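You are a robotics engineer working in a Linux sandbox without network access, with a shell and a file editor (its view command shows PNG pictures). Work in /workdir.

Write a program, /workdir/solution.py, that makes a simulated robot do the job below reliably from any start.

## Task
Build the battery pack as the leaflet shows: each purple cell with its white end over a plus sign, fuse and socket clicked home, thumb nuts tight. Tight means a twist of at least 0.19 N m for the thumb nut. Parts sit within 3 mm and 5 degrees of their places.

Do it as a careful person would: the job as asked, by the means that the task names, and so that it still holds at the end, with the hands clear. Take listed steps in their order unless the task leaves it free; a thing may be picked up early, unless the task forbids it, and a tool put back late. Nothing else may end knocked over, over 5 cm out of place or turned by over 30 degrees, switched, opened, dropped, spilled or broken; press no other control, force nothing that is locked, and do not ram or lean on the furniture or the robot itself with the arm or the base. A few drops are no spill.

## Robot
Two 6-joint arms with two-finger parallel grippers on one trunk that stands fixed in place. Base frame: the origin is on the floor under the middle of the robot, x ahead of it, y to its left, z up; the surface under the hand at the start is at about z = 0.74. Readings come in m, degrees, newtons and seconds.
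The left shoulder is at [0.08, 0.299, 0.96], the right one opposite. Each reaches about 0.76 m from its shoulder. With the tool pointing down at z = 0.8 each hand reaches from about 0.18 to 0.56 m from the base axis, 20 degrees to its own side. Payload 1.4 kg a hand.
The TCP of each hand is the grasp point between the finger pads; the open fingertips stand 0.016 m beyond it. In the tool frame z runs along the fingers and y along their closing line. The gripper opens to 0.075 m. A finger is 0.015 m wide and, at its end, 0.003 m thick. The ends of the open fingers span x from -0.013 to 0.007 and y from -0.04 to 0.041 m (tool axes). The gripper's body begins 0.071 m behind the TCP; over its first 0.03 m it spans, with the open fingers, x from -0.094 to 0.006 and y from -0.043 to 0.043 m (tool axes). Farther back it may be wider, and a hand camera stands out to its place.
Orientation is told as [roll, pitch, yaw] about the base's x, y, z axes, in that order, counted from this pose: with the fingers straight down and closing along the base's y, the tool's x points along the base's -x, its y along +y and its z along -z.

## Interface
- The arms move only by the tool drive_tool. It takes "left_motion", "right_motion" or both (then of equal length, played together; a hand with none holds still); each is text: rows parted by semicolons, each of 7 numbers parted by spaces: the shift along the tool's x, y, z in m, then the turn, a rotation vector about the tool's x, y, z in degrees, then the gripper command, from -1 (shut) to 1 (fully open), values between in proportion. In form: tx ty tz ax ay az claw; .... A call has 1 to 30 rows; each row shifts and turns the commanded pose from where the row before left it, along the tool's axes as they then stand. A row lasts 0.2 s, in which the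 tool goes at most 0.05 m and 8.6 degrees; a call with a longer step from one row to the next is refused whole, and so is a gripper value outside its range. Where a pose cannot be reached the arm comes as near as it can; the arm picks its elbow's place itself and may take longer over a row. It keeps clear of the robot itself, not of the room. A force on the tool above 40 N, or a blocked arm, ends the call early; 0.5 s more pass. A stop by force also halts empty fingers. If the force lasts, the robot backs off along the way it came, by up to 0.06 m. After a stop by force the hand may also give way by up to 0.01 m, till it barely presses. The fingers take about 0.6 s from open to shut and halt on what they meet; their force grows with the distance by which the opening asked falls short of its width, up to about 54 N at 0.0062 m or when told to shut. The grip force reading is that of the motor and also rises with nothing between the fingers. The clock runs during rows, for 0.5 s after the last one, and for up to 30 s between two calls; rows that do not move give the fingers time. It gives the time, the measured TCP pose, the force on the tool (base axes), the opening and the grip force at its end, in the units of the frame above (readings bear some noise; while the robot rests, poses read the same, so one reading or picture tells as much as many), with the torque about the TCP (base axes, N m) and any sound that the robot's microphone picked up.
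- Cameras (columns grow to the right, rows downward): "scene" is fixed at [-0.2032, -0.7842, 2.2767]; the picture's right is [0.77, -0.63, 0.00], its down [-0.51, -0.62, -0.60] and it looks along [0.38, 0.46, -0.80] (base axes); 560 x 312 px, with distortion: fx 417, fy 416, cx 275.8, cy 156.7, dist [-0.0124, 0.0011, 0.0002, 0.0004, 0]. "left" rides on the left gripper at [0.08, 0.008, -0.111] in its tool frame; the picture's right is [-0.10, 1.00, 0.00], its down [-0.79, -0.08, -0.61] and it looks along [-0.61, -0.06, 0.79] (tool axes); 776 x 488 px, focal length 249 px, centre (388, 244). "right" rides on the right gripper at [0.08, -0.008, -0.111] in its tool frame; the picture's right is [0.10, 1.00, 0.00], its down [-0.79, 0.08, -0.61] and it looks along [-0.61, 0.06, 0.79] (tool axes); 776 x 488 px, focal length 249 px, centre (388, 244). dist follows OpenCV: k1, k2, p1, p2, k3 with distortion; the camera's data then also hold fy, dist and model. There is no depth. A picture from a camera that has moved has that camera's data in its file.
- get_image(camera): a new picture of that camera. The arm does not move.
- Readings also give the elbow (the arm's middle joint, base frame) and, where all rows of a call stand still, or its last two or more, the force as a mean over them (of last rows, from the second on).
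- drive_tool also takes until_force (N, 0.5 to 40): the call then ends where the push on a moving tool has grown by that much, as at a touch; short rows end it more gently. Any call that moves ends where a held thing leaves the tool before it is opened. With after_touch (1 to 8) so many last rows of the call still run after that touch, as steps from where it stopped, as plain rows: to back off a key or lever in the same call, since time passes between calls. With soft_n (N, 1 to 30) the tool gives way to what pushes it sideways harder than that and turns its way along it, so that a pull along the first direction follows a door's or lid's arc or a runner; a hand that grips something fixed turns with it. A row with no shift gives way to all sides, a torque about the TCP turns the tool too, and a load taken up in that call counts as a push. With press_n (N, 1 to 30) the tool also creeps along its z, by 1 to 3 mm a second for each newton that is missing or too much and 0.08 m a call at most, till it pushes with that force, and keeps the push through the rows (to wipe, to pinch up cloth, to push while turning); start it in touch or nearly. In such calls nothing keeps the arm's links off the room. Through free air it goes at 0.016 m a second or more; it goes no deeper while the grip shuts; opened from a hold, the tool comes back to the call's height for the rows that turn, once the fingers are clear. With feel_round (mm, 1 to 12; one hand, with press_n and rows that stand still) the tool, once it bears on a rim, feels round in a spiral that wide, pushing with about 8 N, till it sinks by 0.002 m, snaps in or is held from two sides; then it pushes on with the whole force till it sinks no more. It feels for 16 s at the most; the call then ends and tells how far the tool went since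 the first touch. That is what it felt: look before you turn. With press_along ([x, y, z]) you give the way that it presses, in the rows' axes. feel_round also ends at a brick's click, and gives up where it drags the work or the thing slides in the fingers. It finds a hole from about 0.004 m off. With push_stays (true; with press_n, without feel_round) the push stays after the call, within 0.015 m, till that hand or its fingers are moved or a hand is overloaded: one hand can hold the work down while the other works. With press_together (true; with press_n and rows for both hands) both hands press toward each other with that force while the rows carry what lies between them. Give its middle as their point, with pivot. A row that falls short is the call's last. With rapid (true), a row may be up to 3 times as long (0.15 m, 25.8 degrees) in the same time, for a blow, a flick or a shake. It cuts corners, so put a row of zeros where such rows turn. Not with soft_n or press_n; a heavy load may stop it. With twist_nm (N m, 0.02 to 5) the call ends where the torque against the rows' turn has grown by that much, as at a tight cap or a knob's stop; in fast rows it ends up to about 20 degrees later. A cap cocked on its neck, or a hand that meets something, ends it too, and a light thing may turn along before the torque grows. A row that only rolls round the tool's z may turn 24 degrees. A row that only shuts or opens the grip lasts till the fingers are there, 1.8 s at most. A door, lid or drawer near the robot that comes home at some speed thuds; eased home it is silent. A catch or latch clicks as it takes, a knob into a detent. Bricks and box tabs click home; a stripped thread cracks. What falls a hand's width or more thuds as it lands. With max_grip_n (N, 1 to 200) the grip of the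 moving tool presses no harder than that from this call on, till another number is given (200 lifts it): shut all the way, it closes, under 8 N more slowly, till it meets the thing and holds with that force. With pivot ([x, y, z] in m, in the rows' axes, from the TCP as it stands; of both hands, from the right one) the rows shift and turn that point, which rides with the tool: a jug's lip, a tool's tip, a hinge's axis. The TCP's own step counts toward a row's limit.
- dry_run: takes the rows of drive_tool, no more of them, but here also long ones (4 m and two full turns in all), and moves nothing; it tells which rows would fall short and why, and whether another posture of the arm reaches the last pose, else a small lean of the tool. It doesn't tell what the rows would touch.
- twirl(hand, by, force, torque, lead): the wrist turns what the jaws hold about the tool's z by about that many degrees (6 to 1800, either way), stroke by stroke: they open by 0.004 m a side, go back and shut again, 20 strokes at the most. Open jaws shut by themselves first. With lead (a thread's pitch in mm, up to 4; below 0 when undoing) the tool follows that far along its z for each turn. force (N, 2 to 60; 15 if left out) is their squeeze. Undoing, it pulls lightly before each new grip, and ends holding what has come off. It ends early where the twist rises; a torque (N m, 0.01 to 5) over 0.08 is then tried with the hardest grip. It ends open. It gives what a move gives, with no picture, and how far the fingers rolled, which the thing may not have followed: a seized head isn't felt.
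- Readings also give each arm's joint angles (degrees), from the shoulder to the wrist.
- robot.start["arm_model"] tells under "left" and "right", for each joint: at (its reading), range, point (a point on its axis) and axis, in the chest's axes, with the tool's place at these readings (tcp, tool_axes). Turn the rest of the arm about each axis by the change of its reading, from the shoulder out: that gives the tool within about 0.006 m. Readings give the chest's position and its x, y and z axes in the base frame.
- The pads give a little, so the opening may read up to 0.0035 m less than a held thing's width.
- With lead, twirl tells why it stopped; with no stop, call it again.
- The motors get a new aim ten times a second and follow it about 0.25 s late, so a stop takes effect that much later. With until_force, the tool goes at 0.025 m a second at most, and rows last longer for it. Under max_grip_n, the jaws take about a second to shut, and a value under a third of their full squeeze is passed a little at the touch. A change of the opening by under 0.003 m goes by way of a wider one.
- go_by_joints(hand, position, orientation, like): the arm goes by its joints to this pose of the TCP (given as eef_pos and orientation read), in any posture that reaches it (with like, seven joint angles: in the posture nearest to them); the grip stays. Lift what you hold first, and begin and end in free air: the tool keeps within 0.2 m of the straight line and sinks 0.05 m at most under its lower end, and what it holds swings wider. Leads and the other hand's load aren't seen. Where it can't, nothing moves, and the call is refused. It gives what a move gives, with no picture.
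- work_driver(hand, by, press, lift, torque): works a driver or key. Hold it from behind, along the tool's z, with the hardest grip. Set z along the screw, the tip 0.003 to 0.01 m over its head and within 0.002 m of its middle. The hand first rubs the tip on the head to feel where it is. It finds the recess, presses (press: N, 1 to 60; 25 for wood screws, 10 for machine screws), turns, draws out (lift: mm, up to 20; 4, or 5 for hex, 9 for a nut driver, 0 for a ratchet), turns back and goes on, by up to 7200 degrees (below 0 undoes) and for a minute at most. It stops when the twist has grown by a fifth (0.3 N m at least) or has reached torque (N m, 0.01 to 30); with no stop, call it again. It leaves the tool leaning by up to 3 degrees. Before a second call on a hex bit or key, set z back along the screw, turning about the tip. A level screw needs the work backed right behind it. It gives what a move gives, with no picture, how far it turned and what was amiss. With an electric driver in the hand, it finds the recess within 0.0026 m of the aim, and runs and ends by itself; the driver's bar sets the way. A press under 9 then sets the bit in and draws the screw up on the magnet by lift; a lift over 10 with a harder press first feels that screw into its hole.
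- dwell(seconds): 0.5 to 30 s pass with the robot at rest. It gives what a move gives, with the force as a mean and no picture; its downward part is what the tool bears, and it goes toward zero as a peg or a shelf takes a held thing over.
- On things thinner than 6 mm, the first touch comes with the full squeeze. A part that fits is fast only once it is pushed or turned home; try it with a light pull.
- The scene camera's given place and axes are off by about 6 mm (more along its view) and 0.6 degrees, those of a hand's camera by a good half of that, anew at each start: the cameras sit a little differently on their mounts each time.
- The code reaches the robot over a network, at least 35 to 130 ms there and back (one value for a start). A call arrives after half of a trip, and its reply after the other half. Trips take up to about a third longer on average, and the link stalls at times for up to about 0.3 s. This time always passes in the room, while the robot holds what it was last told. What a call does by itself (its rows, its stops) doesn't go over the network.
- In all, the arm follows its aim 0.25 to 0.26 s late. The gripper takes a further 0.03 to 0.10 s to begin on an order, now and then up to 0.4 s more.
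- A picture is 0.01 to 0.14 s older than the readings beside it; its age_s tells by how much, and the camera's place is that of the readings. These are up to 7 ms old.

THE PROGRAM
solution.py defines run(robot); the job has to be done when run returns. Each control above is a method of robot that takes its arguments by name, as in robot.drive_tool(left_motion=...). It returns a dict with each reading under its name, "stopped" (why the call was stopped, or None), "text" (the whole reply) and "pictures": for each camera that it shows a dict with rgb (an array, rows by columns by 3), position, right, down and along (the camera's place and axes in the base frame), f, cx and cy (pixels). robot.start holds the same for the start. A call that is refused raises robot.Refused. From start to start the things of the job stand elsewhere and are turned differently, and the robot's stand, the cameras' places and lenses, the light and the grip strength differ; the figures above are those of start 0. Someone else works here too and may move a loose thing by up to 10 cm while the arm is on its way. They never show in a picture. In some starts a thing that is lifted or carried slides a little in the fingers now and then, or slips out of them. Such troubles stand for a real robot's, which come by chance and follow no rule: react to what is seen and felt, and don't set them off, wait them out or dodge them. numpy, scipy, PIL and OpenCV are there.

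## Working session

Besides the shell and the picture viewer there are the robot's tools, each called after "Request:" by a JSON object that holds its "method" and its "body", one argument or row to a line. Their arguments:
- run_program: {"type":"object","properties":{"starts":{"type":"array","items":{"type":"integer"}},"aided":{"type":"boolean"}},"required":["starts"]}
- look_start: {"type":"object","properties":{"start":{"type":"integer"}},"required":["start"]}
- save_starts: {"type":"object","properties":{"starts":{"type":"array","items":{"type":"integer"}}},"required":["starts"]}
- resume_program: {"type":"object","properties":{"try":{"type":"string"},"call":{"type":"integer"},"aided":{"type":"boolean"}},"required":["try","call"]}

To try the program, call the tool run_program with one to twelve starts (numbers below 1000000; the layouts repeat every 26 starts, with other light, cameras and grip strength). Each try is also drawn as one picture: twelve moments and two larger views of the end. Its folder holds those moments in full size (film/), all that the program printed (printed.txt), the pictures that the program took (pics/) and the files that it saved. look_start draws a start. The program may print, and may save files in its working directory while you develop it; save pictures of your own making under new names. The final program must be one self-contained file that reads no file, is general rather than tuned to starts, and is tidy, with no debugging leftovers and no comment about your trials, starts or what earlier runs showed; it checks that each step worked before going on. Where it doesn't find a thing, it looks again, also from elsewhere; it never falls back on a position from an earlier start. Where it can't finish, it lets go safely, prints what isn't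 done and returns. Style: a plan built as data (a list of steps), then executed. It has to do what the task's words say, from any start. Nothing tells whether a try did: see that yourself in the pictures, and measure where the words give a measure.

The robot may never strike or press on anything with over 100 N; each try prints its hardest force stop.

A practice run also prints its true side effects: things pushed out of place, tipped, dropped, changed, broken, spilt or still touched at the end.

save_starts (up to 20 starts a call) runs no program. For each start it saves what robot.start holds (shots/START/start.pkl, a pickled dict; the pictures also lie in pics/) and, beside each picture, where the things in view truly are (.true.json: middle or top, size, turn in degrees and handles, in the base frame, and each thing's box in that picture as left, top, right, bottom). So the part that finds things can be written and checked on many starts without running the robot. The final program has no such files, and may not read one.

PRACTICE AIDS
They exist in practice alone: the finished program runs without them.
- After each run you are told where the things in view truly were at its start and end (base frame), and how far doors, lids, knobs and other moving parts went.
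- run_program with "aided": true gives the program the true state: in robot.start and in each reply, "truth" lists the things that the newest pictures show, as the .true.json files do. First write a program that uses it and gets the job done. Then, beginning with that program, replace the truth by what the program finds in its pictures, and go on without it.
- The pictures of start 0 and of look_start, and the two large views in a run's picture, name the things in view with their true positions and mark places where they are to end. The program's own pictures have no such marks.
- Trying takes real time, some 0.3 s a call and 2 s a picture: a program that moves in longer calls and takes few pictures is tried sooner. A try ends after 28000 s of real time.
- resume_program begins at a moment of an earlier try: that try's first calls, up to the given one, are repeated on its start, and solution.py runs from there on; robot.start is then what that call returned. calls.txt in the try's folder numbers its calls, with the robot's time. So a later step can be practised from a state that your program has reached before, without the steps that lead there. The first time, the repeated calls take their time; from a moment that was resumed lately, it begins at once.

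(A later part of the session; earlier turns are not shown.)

```bash
cd /workdir; cat solution.py; ls; ls dev; wc -l dev/src/*
```

```text
import sys; sys.path.insert(0,"/workdir/dev")
import main
def run(robot): main.run(robot,tries=6,skip=range(0,11),near=False,drops=(11,12,13,15,17),bias=2.5,loose=True)
dev
pics
runs
shots
solution.py
start0
v
__pycache__
b1.py
b2.py
b3.py
ba.py
build.py
c0.py
c2.py
cl.py
d1.py
d2.py
d5.py
dv.py
e.py
e1.py
e2.py
e3.py
e4.py
ed.py
fe.py
ffit.py
fit1.py
fit2.py
fixba.py
ftri.py
gr.py
gv.py
h.pkl
h2.pkl
h2.py
hfit.py
hu.py
hu1.py
hu2.py
hu3.py
hu4.py
hu5.py
hu6.py
ins.py
j1.py
j2.py
j3.py
jd.pkl
kin.py
lg.sh
lib0.py
look.py
m.py
main.py
me.py
me2.py
me3.py
mo.py
mont.py
ortho.py
p1.py
p2.py
p3.py
pm.py
pp.py
pp2.py
q.py
q1.py
q2.py
q3.py
q4.py
q5.py
q6.py
q7.py
q8.py
q9.py
rec.py
resume.json
rp.py
rs.py
s1.py
s2.py
sh.py
sl.py
src
src_v1
src_v2
src_v3
src_v4
src_v5
src_v6
stub.sh
sw.pkl
sweep.py
t1.py
t2.py
t3.py
t4.py
t5.py
t6.py
t7.py
t8.py
tf.py
tomo.py
tr.py
tt.py
v5.pkl
wrap.py
x1.py
x2.py
x3.py
x4.py
y1.py
y2.py
y3.py
y4.py
y5.py
y6.py
z1.py
z2.py
z3.py
z4.py
z5.py
z6.py
z7.py
      0 dev/src/__pycache__
    219 dev/src/a_geom.py
     86 dev/src/b_arm.py
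    362 dev/src/c_vision.py
    205 dev/src/d_hand.py
    206 dev/src/e_parts.py
    146 dev/src/f_calib.py
    200 dev/src/g_scene.py
    234 dev/src/h_find.py
    152 dev/src/i_survey.py
    421 dev/src/j_plan.py
    595 dev/src/k_handle.py
    286 dev/src/l_job.py
   3112 totalwc: dev/src/__pycache__: Is a directory
```

Request:
{"method": "run_program", "body": {
  "starts": [13,16,17,3,5,7],
  "aided": true
}}

```text
start 13: the program ran to its end; ended at 2946 s after 1254 calls; force stops 0; side effects: none; picture: runs/037_start13/film.png
truly, at the start (base frame, m): battery cell middle [0.329, 0.195, 0.753], turned -92.0 degrees; battery cell middle [0.328, 0.153, 0.753], turned -92.0 degrees; battery cell middle [0.326, 0.111, 0.753], turned -92.0 degrees; battery cell middle [0.348, -0.001, 0.749], turned -174.0 degrees; battery cell middle [0.25, 0.198, 0.753], turned -92.0 degrees; battery cell middle [0.248, 0.156, 0.753], turned -92.0 degrees; battery cell middle [0.246, 0.114, 0.753], turned -92.0 degrees; battery cell middle [0.245, 0.072, 0.753], turned -92.0 degrees; contact plate middle [0.443, 0.105, 0.761], turned -76.0 degrees; contact plate middle [0.485, 0.115, 0.761], turned -76.0 degrees; control board middle [0.519, -0.451, 0.754], turned -149.0 degrees; hold-down bar middle [0.246, -0.485, 0.747], turned -73.0 degrees; pack lid middle [0.239, -0.164, 0.759], turned 74.0 degrees; fuse middle [0.472, -0.522, 0.762], turned -85.0 degrees; output socket middle [0.478, -0.577, 0.762], turned -85.0 degrees; thumb nut middle [0.413, -0.367, 0.748], turned -23.0 degrees
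truly, at the end (base frame, m): battery cell middle [0.329, 0.195, 0.753], turned -92.0 degrees; battery cell middle [0.328, 0.153, 0.753], turned -92.0 degrees; battery cell middle [0.326, 0.111, 0.753], turned -92.0 degrees; battery cell middle [0.348, -0.001, 0.749], turned -174.0 degrees; battery cell middle [0.25, 0.198, 0.753], turned -92.0 degrees; battery cell middle [0.248, 0.156, 0.753], turned -92.0 degrees; battery cell middle [0.246, 0.114, 0.753], turned -92.0 degrees; battery cell middle [0.245, 0.072, 0.753], turned -92.0 degrees; contact plate middle [0.443, 0.105, 0.761], turned -76.0 degrees; contact plate middle [0.485, 0.115, 0.761], turned -76.0 degrees; control board middle [0.435, -0.277, 0.772], turned -89.0 degrees; hold-down bar middle [0.242, -0.484, 0.747], turned -74.0 degrees; pack lid middle [0.417, -0.184, 0.791], turned -90.0 degrees; fuse middle [0.305, -0.228, 0.744], turned 80.0 degrees; output socket middle [0.386, -0.286, 0.766], turned -90.0 degrees; thumb nut middle [0.391, -0.326, 0.801], turned 70.0 degrees
fuse: the right arm was stopped on its way: PRACTICE DROP
fuse: the fuse does not go in
fuse: the fuse does not go in
fuse: the fuse does not go in
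fuse: the fuse does not go in
fuse: the fuse does not go in
STUCK the fuse could not be put in
socket: the socket is not in the fingers
board: the right arm was stopped on its way: PRACTICE DROP
thumb nut 1: the right arm was stopped on its way: PRACTICE DROP
done

start 16: the program ran to its end; ended at 1740 s after 790 calls; force stops 0; side effects: none; picture: runs/037_start16/film.png
truly, at the start (base frame, m): battery cell middle [0.504, 0.332, 0.753], turned -100.0 degrees; battery cell middle [0.497, 0.29, 0.753], turned -100.0 degrees; battery cell middle [0.49, 0.249, 0.753], turned -100.0 degrees; battery cell middle [0.611, 0.166, 0.749], turned -85.0 degrees; battery cell middle [0.425, 0.345, 0.753], turned -100.0 degrees; battery cell middle [0.418, 0.304, 0.753], turned -100.0 degrees; battery cell middle [0.411, 0.263, 0.753], turned -100.0 degrees; battery cell middle [0.404, 0.221, 0.753], turned -100.0 degrees; contact plate middle [0.614, 0.271, 0.761], turned -87.0 degrees; contact plate middle [0.658, 0.274, 0.761], turned -87.0 degrees; control board middle [0.357, -0.323, 0.75], turned 71.0 degrees; hold-down bar middle [0.452, -0.382, 0.747], turned -86.0 degrees; pack lid middle [0.398, -0.07, 0.759], turned -86.0 degrees; fuse middle [0.615, -0.328, 0.75], turned 52.0 degrees; output socket middle [0.591, -0.4, 0.762], turned 37.0 degrees; thumb nut middle [0.51, -0.228, 0.747], turned 13.0 degrees
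truly, at the end (base frame, m): battery cell middle [0.497, 0.29, 0.753], turned -100.0 degrees; battery cell middle [0.49, 0.249, 0.753], turned -100.0 degrees; battery cell middle [0.611, 0.166, 0.749], turned -85.0 degrees; battery cell middle [0.411, 0.263, 0.753], turned -100.0 degrees; battery cell middle [0.404, 0.221, 0.753], turned -100.0 degrees; contact plate middle [0.614, 0.271, 0.761], turned -87.0 degrees; contact plate middle [0.658, 0.274, 0.761], turned -87.0 degrees; control board middle [0.586, -0.127, 0.772], turned -90.0 degrees; hold-down bar middle [0.452, -0.383, 0.747], turned -86.0 degrees; pack lid middle [0.569, -0.032, 0.791], turned -90.0 degrees; fuse middle [0.546, -0.107, 0.767], turned 90.0 degrees; output socket middle [0.538, -0.136, 0.766], turned -90.0 degrees; thumb nut middle [0.541, -0.176, 0.801], turned -145.0 degrees; thumb nut middle [0.595, 0.11, 0.801], turned 98.0 degrees; thumb nut middle [0.595, -0.176, 0.801], turned 116.0 degrees; black test lead middle [0.408, -0.557, 0.742]
fuse: the right arm was stopped on its way: PRACTICE DROP
socket: the right arm was stopped on its way: PRACTICE DROP
board: the right arm was stopped on its way: PRACTICE DROP
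board: the board can't be set down as it is held
board: the board does not go in
thumb nut 1: the left arm was stopped on its way: PRACTICE DROP
thumb nut 3: the right arm was stopped on its way: PRACTICE DROP
thumb nut 3: the fingers don't get round the nut
done

start 17: the program ran to its end; ended at 4600 s after 1955 calls; force stops 1, the hardest at 40 N; side effects: none; picture: runs/037_start17/film.png
truly, at the start (base frame, m): battery cell middle [0.43, 0.396, 0.753], turned -92.0 degrees; battery cell middle [0.429, 0.354, 0.753], turned -92.0 degrees; battery cell middle [0.428, 0.312, 0.753], turned -92.0 degrees; battery cell middle [0.614, 0.006, 0.749], turned 83.0 degrees; battery cell middle [0.35, 0.398, 0.753], turned -92.0 degrees; battery cell middle [0.349, 0.356, 0.753], turned -92.0 degrees; battery cell middle [0.348, 0.314, 0.753], turned -92.0 degrees; battery cell middle [0.347, 0.272, 0.753], turned -92.0 degrees; contact plate middle [0.526, 0.326, 0.761], turned -96.0 degrees; contact plate middle [0.569, 0.321, 0.761], turned -96.0 degrees; control board middle [0.378, -0.357, 0.764], turned -18.0 degrees; hold-down bar middle [0.357, -0.267, 0.747], turned 101.0 degrees; pack lid middle [0.362, 0.011, 0.759], turned -90.0 degrees; fuse middle [0.566, -0.286, 0.762], turned -87.0 degrees; output socket middle [0.514, -0.204, 0.762], turned -144.0 degrees; thumb nut middle [0.437, -0.047, 0.747], turned 6.0 degrees
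truly, at the end (base frame, m): battery cell middle [0.43, 0.396, 0.753], turned -92.0 degrees; battery cell middle [0.429, 0.354, 0.753], turned -92.0 degrees; battery cell middle [0.428, 0.312, 0.753], turned -92.0 degrees; battery cell middle [0.614, 0.006, 0.749], turned 83.0 degrees; battery cell middle [0.349, 0.356, 0.753], turned -92.0 degrees; battery cell middle [0.348, 0.314, 0.753], turned -92.0 degrees; battery cell middle [0.347, 0.272, 0.753], turned -92.0 degrees; contact plate middle [0.526, 0.326, 0.761], turned -96.0 degrees; contact plate middle [0.569, 0.321, 0.761], turned -96.0 degrees; control board middle [0.526, -0.166, 0.754], turned -179.0 degrees; hold-down bar middle [0.357, -0.267, 0.747], turned 101.0 degrees; pack lid middle [0.518, 0.02, 0.797], turned -90.0 degrees; fuse middle [0.418, -0.199, 0.744], turned 65.0 degrees; output socket middle [0.487, -0.081, 0.768], turned -90.0 degrees; thumb nut middle [0.545, 0.163, 0.813], turned 144.0 degrees; thumb nut middle [0.491, -0.123, 0.802], turned 132.0 degrees
fuse: the right arm was stopped on its way: PRACTICE DROP
fuse: the fuse does not go in
fuse: the fuse does not go in
fuse: the fuse can't be set down as it is held
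fuse: the fuse does not go in
fuse: the fuse can't be set down as it is held
STUCK the fuse could not be put in
socket: the right arm was stopped on its way: PRACTICE DROP
board: the right arm was stopped on its way: PRACTICE DROP
board: the fingers don't get round the board
board: the fingers don't get round the board
board: the fingers don't get round the board
board: the fingers don't get round the board
board: the fingers don't get round the board
STUCK the board could not be put in
socket: it has come out
socket: the socket does not go in
socket: the socket is not in the fingers
lid: the lid can't be lined up
lid: the lid is not in the fingers
thumb nut 1: the left arm was stopped on its way: PRACTICE DROP
thumb nut 3: the right arm was stopped on its way: PRACTICE DROP
thumb nut 4: the thumb nut 4 does not go in
thumb nut 4: the thumb nut 4 does not go in
thumb nut 4: the thumb nut 4 does not go in
thumb nut 4: the hand met something: stopped in row 6 (left hand): the force on the tool changed by as much as was asked; the commanded pose now lies on the row's line, as far along as the tool got
thumb nut 4: the hand met something: stopped in row 6 (left hand): the force on the tool changed by as much as was asked; the commanded pose now lies on the row's line, as far along as the tool got
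thumb nut 4: the hand met something: stopped in row 6 (left hand): the force on the tool changed by as much as was asked; the commanded pose now lies on the row's line, as far along as the tool got
STUCK the thumb nut 4 could not be put in
done

start 3: the program ran to its end; ended at 2693 s after 1010 calls; force stops 0; side effects: none; picture: runs/037_start3/film.png
truly, at the start (base frame, m): battery cell middle [0.376, 0.351, 0.753], turned -87.0 degrees; battery cell middle [0.378, 0.309, 0.753], turned -87.0 degrees; battery cell middle [0.381, 0.267, 0.753], turned -87.0 degrees; battery cell middle [0.416, 0.195, 0.753], turned 7.0 degrees; battery cell middle [0.242, 0.368, 0.753], turned 55.0 degrees; battery cell middle [0.299, 0.305, 0.753], turned -87.0 degrees; battery cell middle [0.301, 0.263, 0.753], turned -87.0 degrees; battery cell middle [0.303, 0.221, 0.753], turned -87.0 degrees; contact plate middle [0.508, 0.275, 0.761], turned -92.0 degrees; contact plate middle [0.552, 0.274, 0.761], turned -92.0 degrees; control board middle [0.319, -0.403, 0.764], turned 111.0 degrees; hold-down bar middle [0.308, -0.349, 0.747], turned -78.0 degrees; pack lid middle [0.308, -0.058, 0.759], turned -79.0 degrees; fuse middle [0.465, -0.318, 0.75], turned -116.0 degrees; output socket middle [0.496, -0.38, 0.762], turned 0.0 degrees; thumb nut middle [0.437, -0.226, 0.747], turned -175.0 degrees
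truly, at the end (base frame, m): battery cell middle [0.376, 0.351, 0.753], turned -87.0 degrees; battery cell middle [0.378, 0.309, 0.753], turned -87.0 degrees; battery cell middle [0.381, 0.267, 0.753], turned -87.0 degrees; battery cell middle [0.416, 0.195, 0.753], turned 7.0 degrees; battery cell middle [0.242, 0.368, 0.753], turned 55.0 degrees; battery cell middle [0.303, 0.221, 0.753], turned -87.0 degrees; contact plate middle [0.508, 0.275, 0.761], turned -92.0 degrees; contact plate middle [0.552, 0.274, 0.761], turned -92.0 degrees; control board middle [0.486, -0.127, 0.772], turned -90.0 degrees; hold-down bar middle [0.308, -0.349, 0.747], turned -78.0 degrees; pack lid middle [0.469, -0.033, 0.791], turned -90.0 degrees; fuse middle [0.446, -0.107, 0.767], turned 90.0 degrees; output socket middle [0.437, -0.136, 0.766], turned -90.0 degrees; thumb nut middle [0.441, -0.176, 0.801], turned -74.0 degrees; thumb nut middle [0.495, -0.176, 0.801], turned 26.0 degrees; thumb nut middle [0.538, 0.094, 0.753], turned 96.0 degrees
fuse: the right arm was stopped on its way: PRACTICE DROP
fuse: the fuse is not in the fingers
socket: the right arm was stopped on its way: PRACTICE DROP
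board: the right arm was stopped on its way: PRACTICE DROP
thumb nut 1: the fingers did not get hold of the nut
thumb nut 1: the right arm was stopped on its way: PRACTICE DROP
thumb nut 1: the nut is not in the fingers
thumb nut 1: no grasp takes the nut to its place
thumb nut 1: the left arm was stopped on its way: stopped in row 9 (left hand): the held thing left the tool; the commanded pose is now the measured one
thumb nut 1: the thumb nut 1 does not sit in its place
STUCK the thumb nut 1 could not be put in
thumb nut 3: the right arm was stopped on its way: PRACTICE DROP
done

start 5: the program ran to its end; ended at 2013 s after 857 calls; force stops 0; side effects: none; picture: runs/037_start5/film.png
truly, at the start (base frame, m): battery cell middle [0.321, 0.379, 0.753], turned -82.0 degrees; battery cell middle [0.326, 0.338, 0.753], turned -82.0 degrees; battery cell middle [0.332, 0.296, 0.753], turned -82.0 degrees; battery cell middle [0.335, 0.096, 0.749], turned -163.0 degrees; battery cell middle [0.238, 0.393, 0.753], turned -19.0 degrees; battery cell middle [0.247, 0.326, 0.753], turned -82.0 degrees; battery cell middle [0.253, 0.285, 0.753], turned -82.0 degrees; battery cell middle [0.259, 0.243, 0.753], turned -82.0 degrees; contact plate middle [0.488, 0.329, 0.761], turned -95.0 degrees; contact plate middle [0.532, 0.325, 0.761], turned -95.0 degrees; control board middle [0.176, -0.157, 0.75], turned 80.0 degrees; hold-down bar middle [0.252, -0.315, 0.747], turned -98.0 degrees; pack lid middle [0.258, 0.017, 0.759], turned -90.0 degrees; fuse middle [0.438, -0.271, 0.75], turned -15.0 degrees; output socket middle [0.456, -0.392, 0.762], turned -22.0 degrees; thumb nut middle [0.396, -0.184, 0.748], turned 125.0 degrees
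truly, at the end (base frame, m): battery cell middle [0.321, 0.379, 0.753], turned -82.0 degrees; battery cell middle [0.326, 0.338, 0.753], turned -82.0 degrees; battery cell middle [0.332, 0.296, 0.753], turned -82.0 degrees; battery cell middle [0.335, 0.096, 0.749], turned -163.0 degrees; battery cell middle [0.238, 0.393, 0.753], turned -19.0 degrees; battery cell middle [0.247, 0.326, 0.753], turned -82.0 degrees; battery cell middle [0.253, 0.285, 0.753], turned -82.0 degrees; battery cell middle [0.259, 0.243, 0.753], turned -82.0 degrees; contact plate middle [0.532, 0.325, 0.761], turned -95.0 degrees; control board middle [0.436, -0.077, 0.772], turned -90.0 degrees; hold-down bar middle [0.252, -0.315, 0.747], turned -98.0 degrees; pack lid middle [0.419, 0.017, 0.791], turned -90.0 degrees; fuse middle [0.397, -0.057, 0.767], turned 90.0 degrees; output socket middle [0.387, -0.086, 0.766], turned -91.0 degrees; thumb nut middle [0.445, 0.16, 0.801], turned -136.0 degrees; thumb nut middle [0.391, -0.126, 0.801], turned 96.0 degrees
fuse: the right arm was stopped on its way: PRACTICE DROP
socket: the right arm was stopped on its way: PRACTICE DROP
board: the right arm was stopped on its way: PRACTICE DROP
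thumb nut 1: the left arm was stopped on its way: PRACTICE DROP
thumb nut 3: the right arm was stopped on its way: PRACTICE DROP
thumb nut 3: the thumb nut 3 does not sit in its place
thumb nut 3: the thumb nut 3 does not sit in its place
thumb nut 3: the right arm was stopped on its way: stopped in row 17 (right hand): the held thing left the tool; the commanded pose is now the measured one
thumb nut 3: the fingers don't get round the nut
thumb nut 3: the nut is not in the fingers
STUCK the thumb nut 3 could not be put in
done

start 7: the program ran to its end; ended at 3382 s after 1477 calls; force stops 0; side effects: none; picture: runs/037_start7/film.png
truly, at the start (base frame, m): battery cell middle [0.408, 0.227, 0.753], turned 89.0 degrees; battery cell middle [0.382, 0.186, 0.753], turned -92.0 degrees; battery cell middle [0.38, 0.144, 0.753], turned -92.0 degrees; battery cell middle [0.379, 0.102, 0.753], turned -92.0 degrees; battery cell middle [0.214, 0.241, 0.749], turned -167.0 degrees; battery cell middle [0.302, 0.188, 0.753], turned -92.0 degrees; battery cell middle [0.3, 0.146, 0.753], turned -92.0 degrees; battery cell middle [0.299, 0.104, 0.753], turned -92.0 degrees; contact plate middle [0.493, 0.174, 0.761], turned -100.0 degrees; contact plate middle [0.537, 0.167, 0.761], turned -100.0 degrees; control board middle [0.575, -0.526, 0.75], turned 125.0 degrees; hold-down bar middle [0.274, -0.416, 0.747], turned 81.0 degrees; pack lid middle [0.332, -0.112, 0.759], turned -90.0 degrees; fuse middle [0.475, -0.486, 0.75], turned 95.0 degrees; output socket middle [0.61, -0.609, 0.756], turned -57.0 degrees; thumb nut middle [0.44, -0.316, 0.748], turned 19.0 degrees
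truly, at the end (base frame, m): battery cell middle [0.408, 0.227, 0.753], turned 89.0 degrees; battery cell middle [0.382, 0.186, 0.753], turned -92.0 degrees; battery cell middle [0.38, 0.144, 0.753], turned -92.0 degrees; battery cell middle [0.379, 0.102, 0.753], turned -92.0 degrees; battery cell middle [0.214, 0.241, 0.749], turned -167.0 degrees; contact plate middle [0.493, 0.174, 0.761], turned -100.0 degrees; contact plate middle [0.537, 0.167, 0.761], turned -100.0 degrees; control board middle [0.582, -0.401, 0.75], turned 63.0 degrees; hold-down bar middle [0.274, -0.416, 0.747], turned 81.0 degrees; pack lid middle [0.331, -0.111, 0.759], turned -90.0 degrees; fuse middle [0.38, -0.344, 0.744], turned -126.0 degrees; output socket middle [0.493, -0.332, 0.756], turned 173.0 degrees; thumb nut middle [0.44, -0.316, 0.748], turned 19.0 degrees; thumb nut middle [0.447, -0.399, 0.753], turned -78.0 degrees; thumb nut middle [0.421, -0.486, 0.753], turned 89.0 degrees; thumb nut middle [0.432, -0.554, 0.753], turned 136.0 degrees
fuse: the right arm was stopped on its way: PRACTICE DROP
fuse: the fuse can't be lined up
fuse: the fuse can't be lined up
fuse: the fuse does not go in
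fuse: the fuse does not go in
fuse: the fuse does not go in
STUCK the fuse could not be put in
socket: the right arm was stopped on its way: PRACTICE DROP
socket: the socket does not go in
socket: the socket is not where it was
socket: the socket does not go in
socket: the socket does not go in
socket: the socket does not go in
STUCK the socket could not be put in
board: the right arm was stopped on its way: PRACTICE DROP
board: the hand met something: stopped in row 6 (right hand): the force on the tool changed by as much as was asked; the commanded pose now lies on the row's line, as far along as the tool got
board: the hand met something: stopped in row 6 (right hand): the force on the tool changed by as much as was asked; the commanded pose now lies on the row's line, as far along as the tool got
board: the hand met something: stopped in row 6 (right hand): the force on the tool changed by as much as was asked; the commanded pose now lies on the row's line, as far along as the tool got
board: the hand met something: stopped in row 6 (right hand): the force on the tool changed by as much as was asked; the commanded pose now lies on the row's line, as far along as the tool got
board: the board does not go in
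STUCK the board could not be put in
done
```

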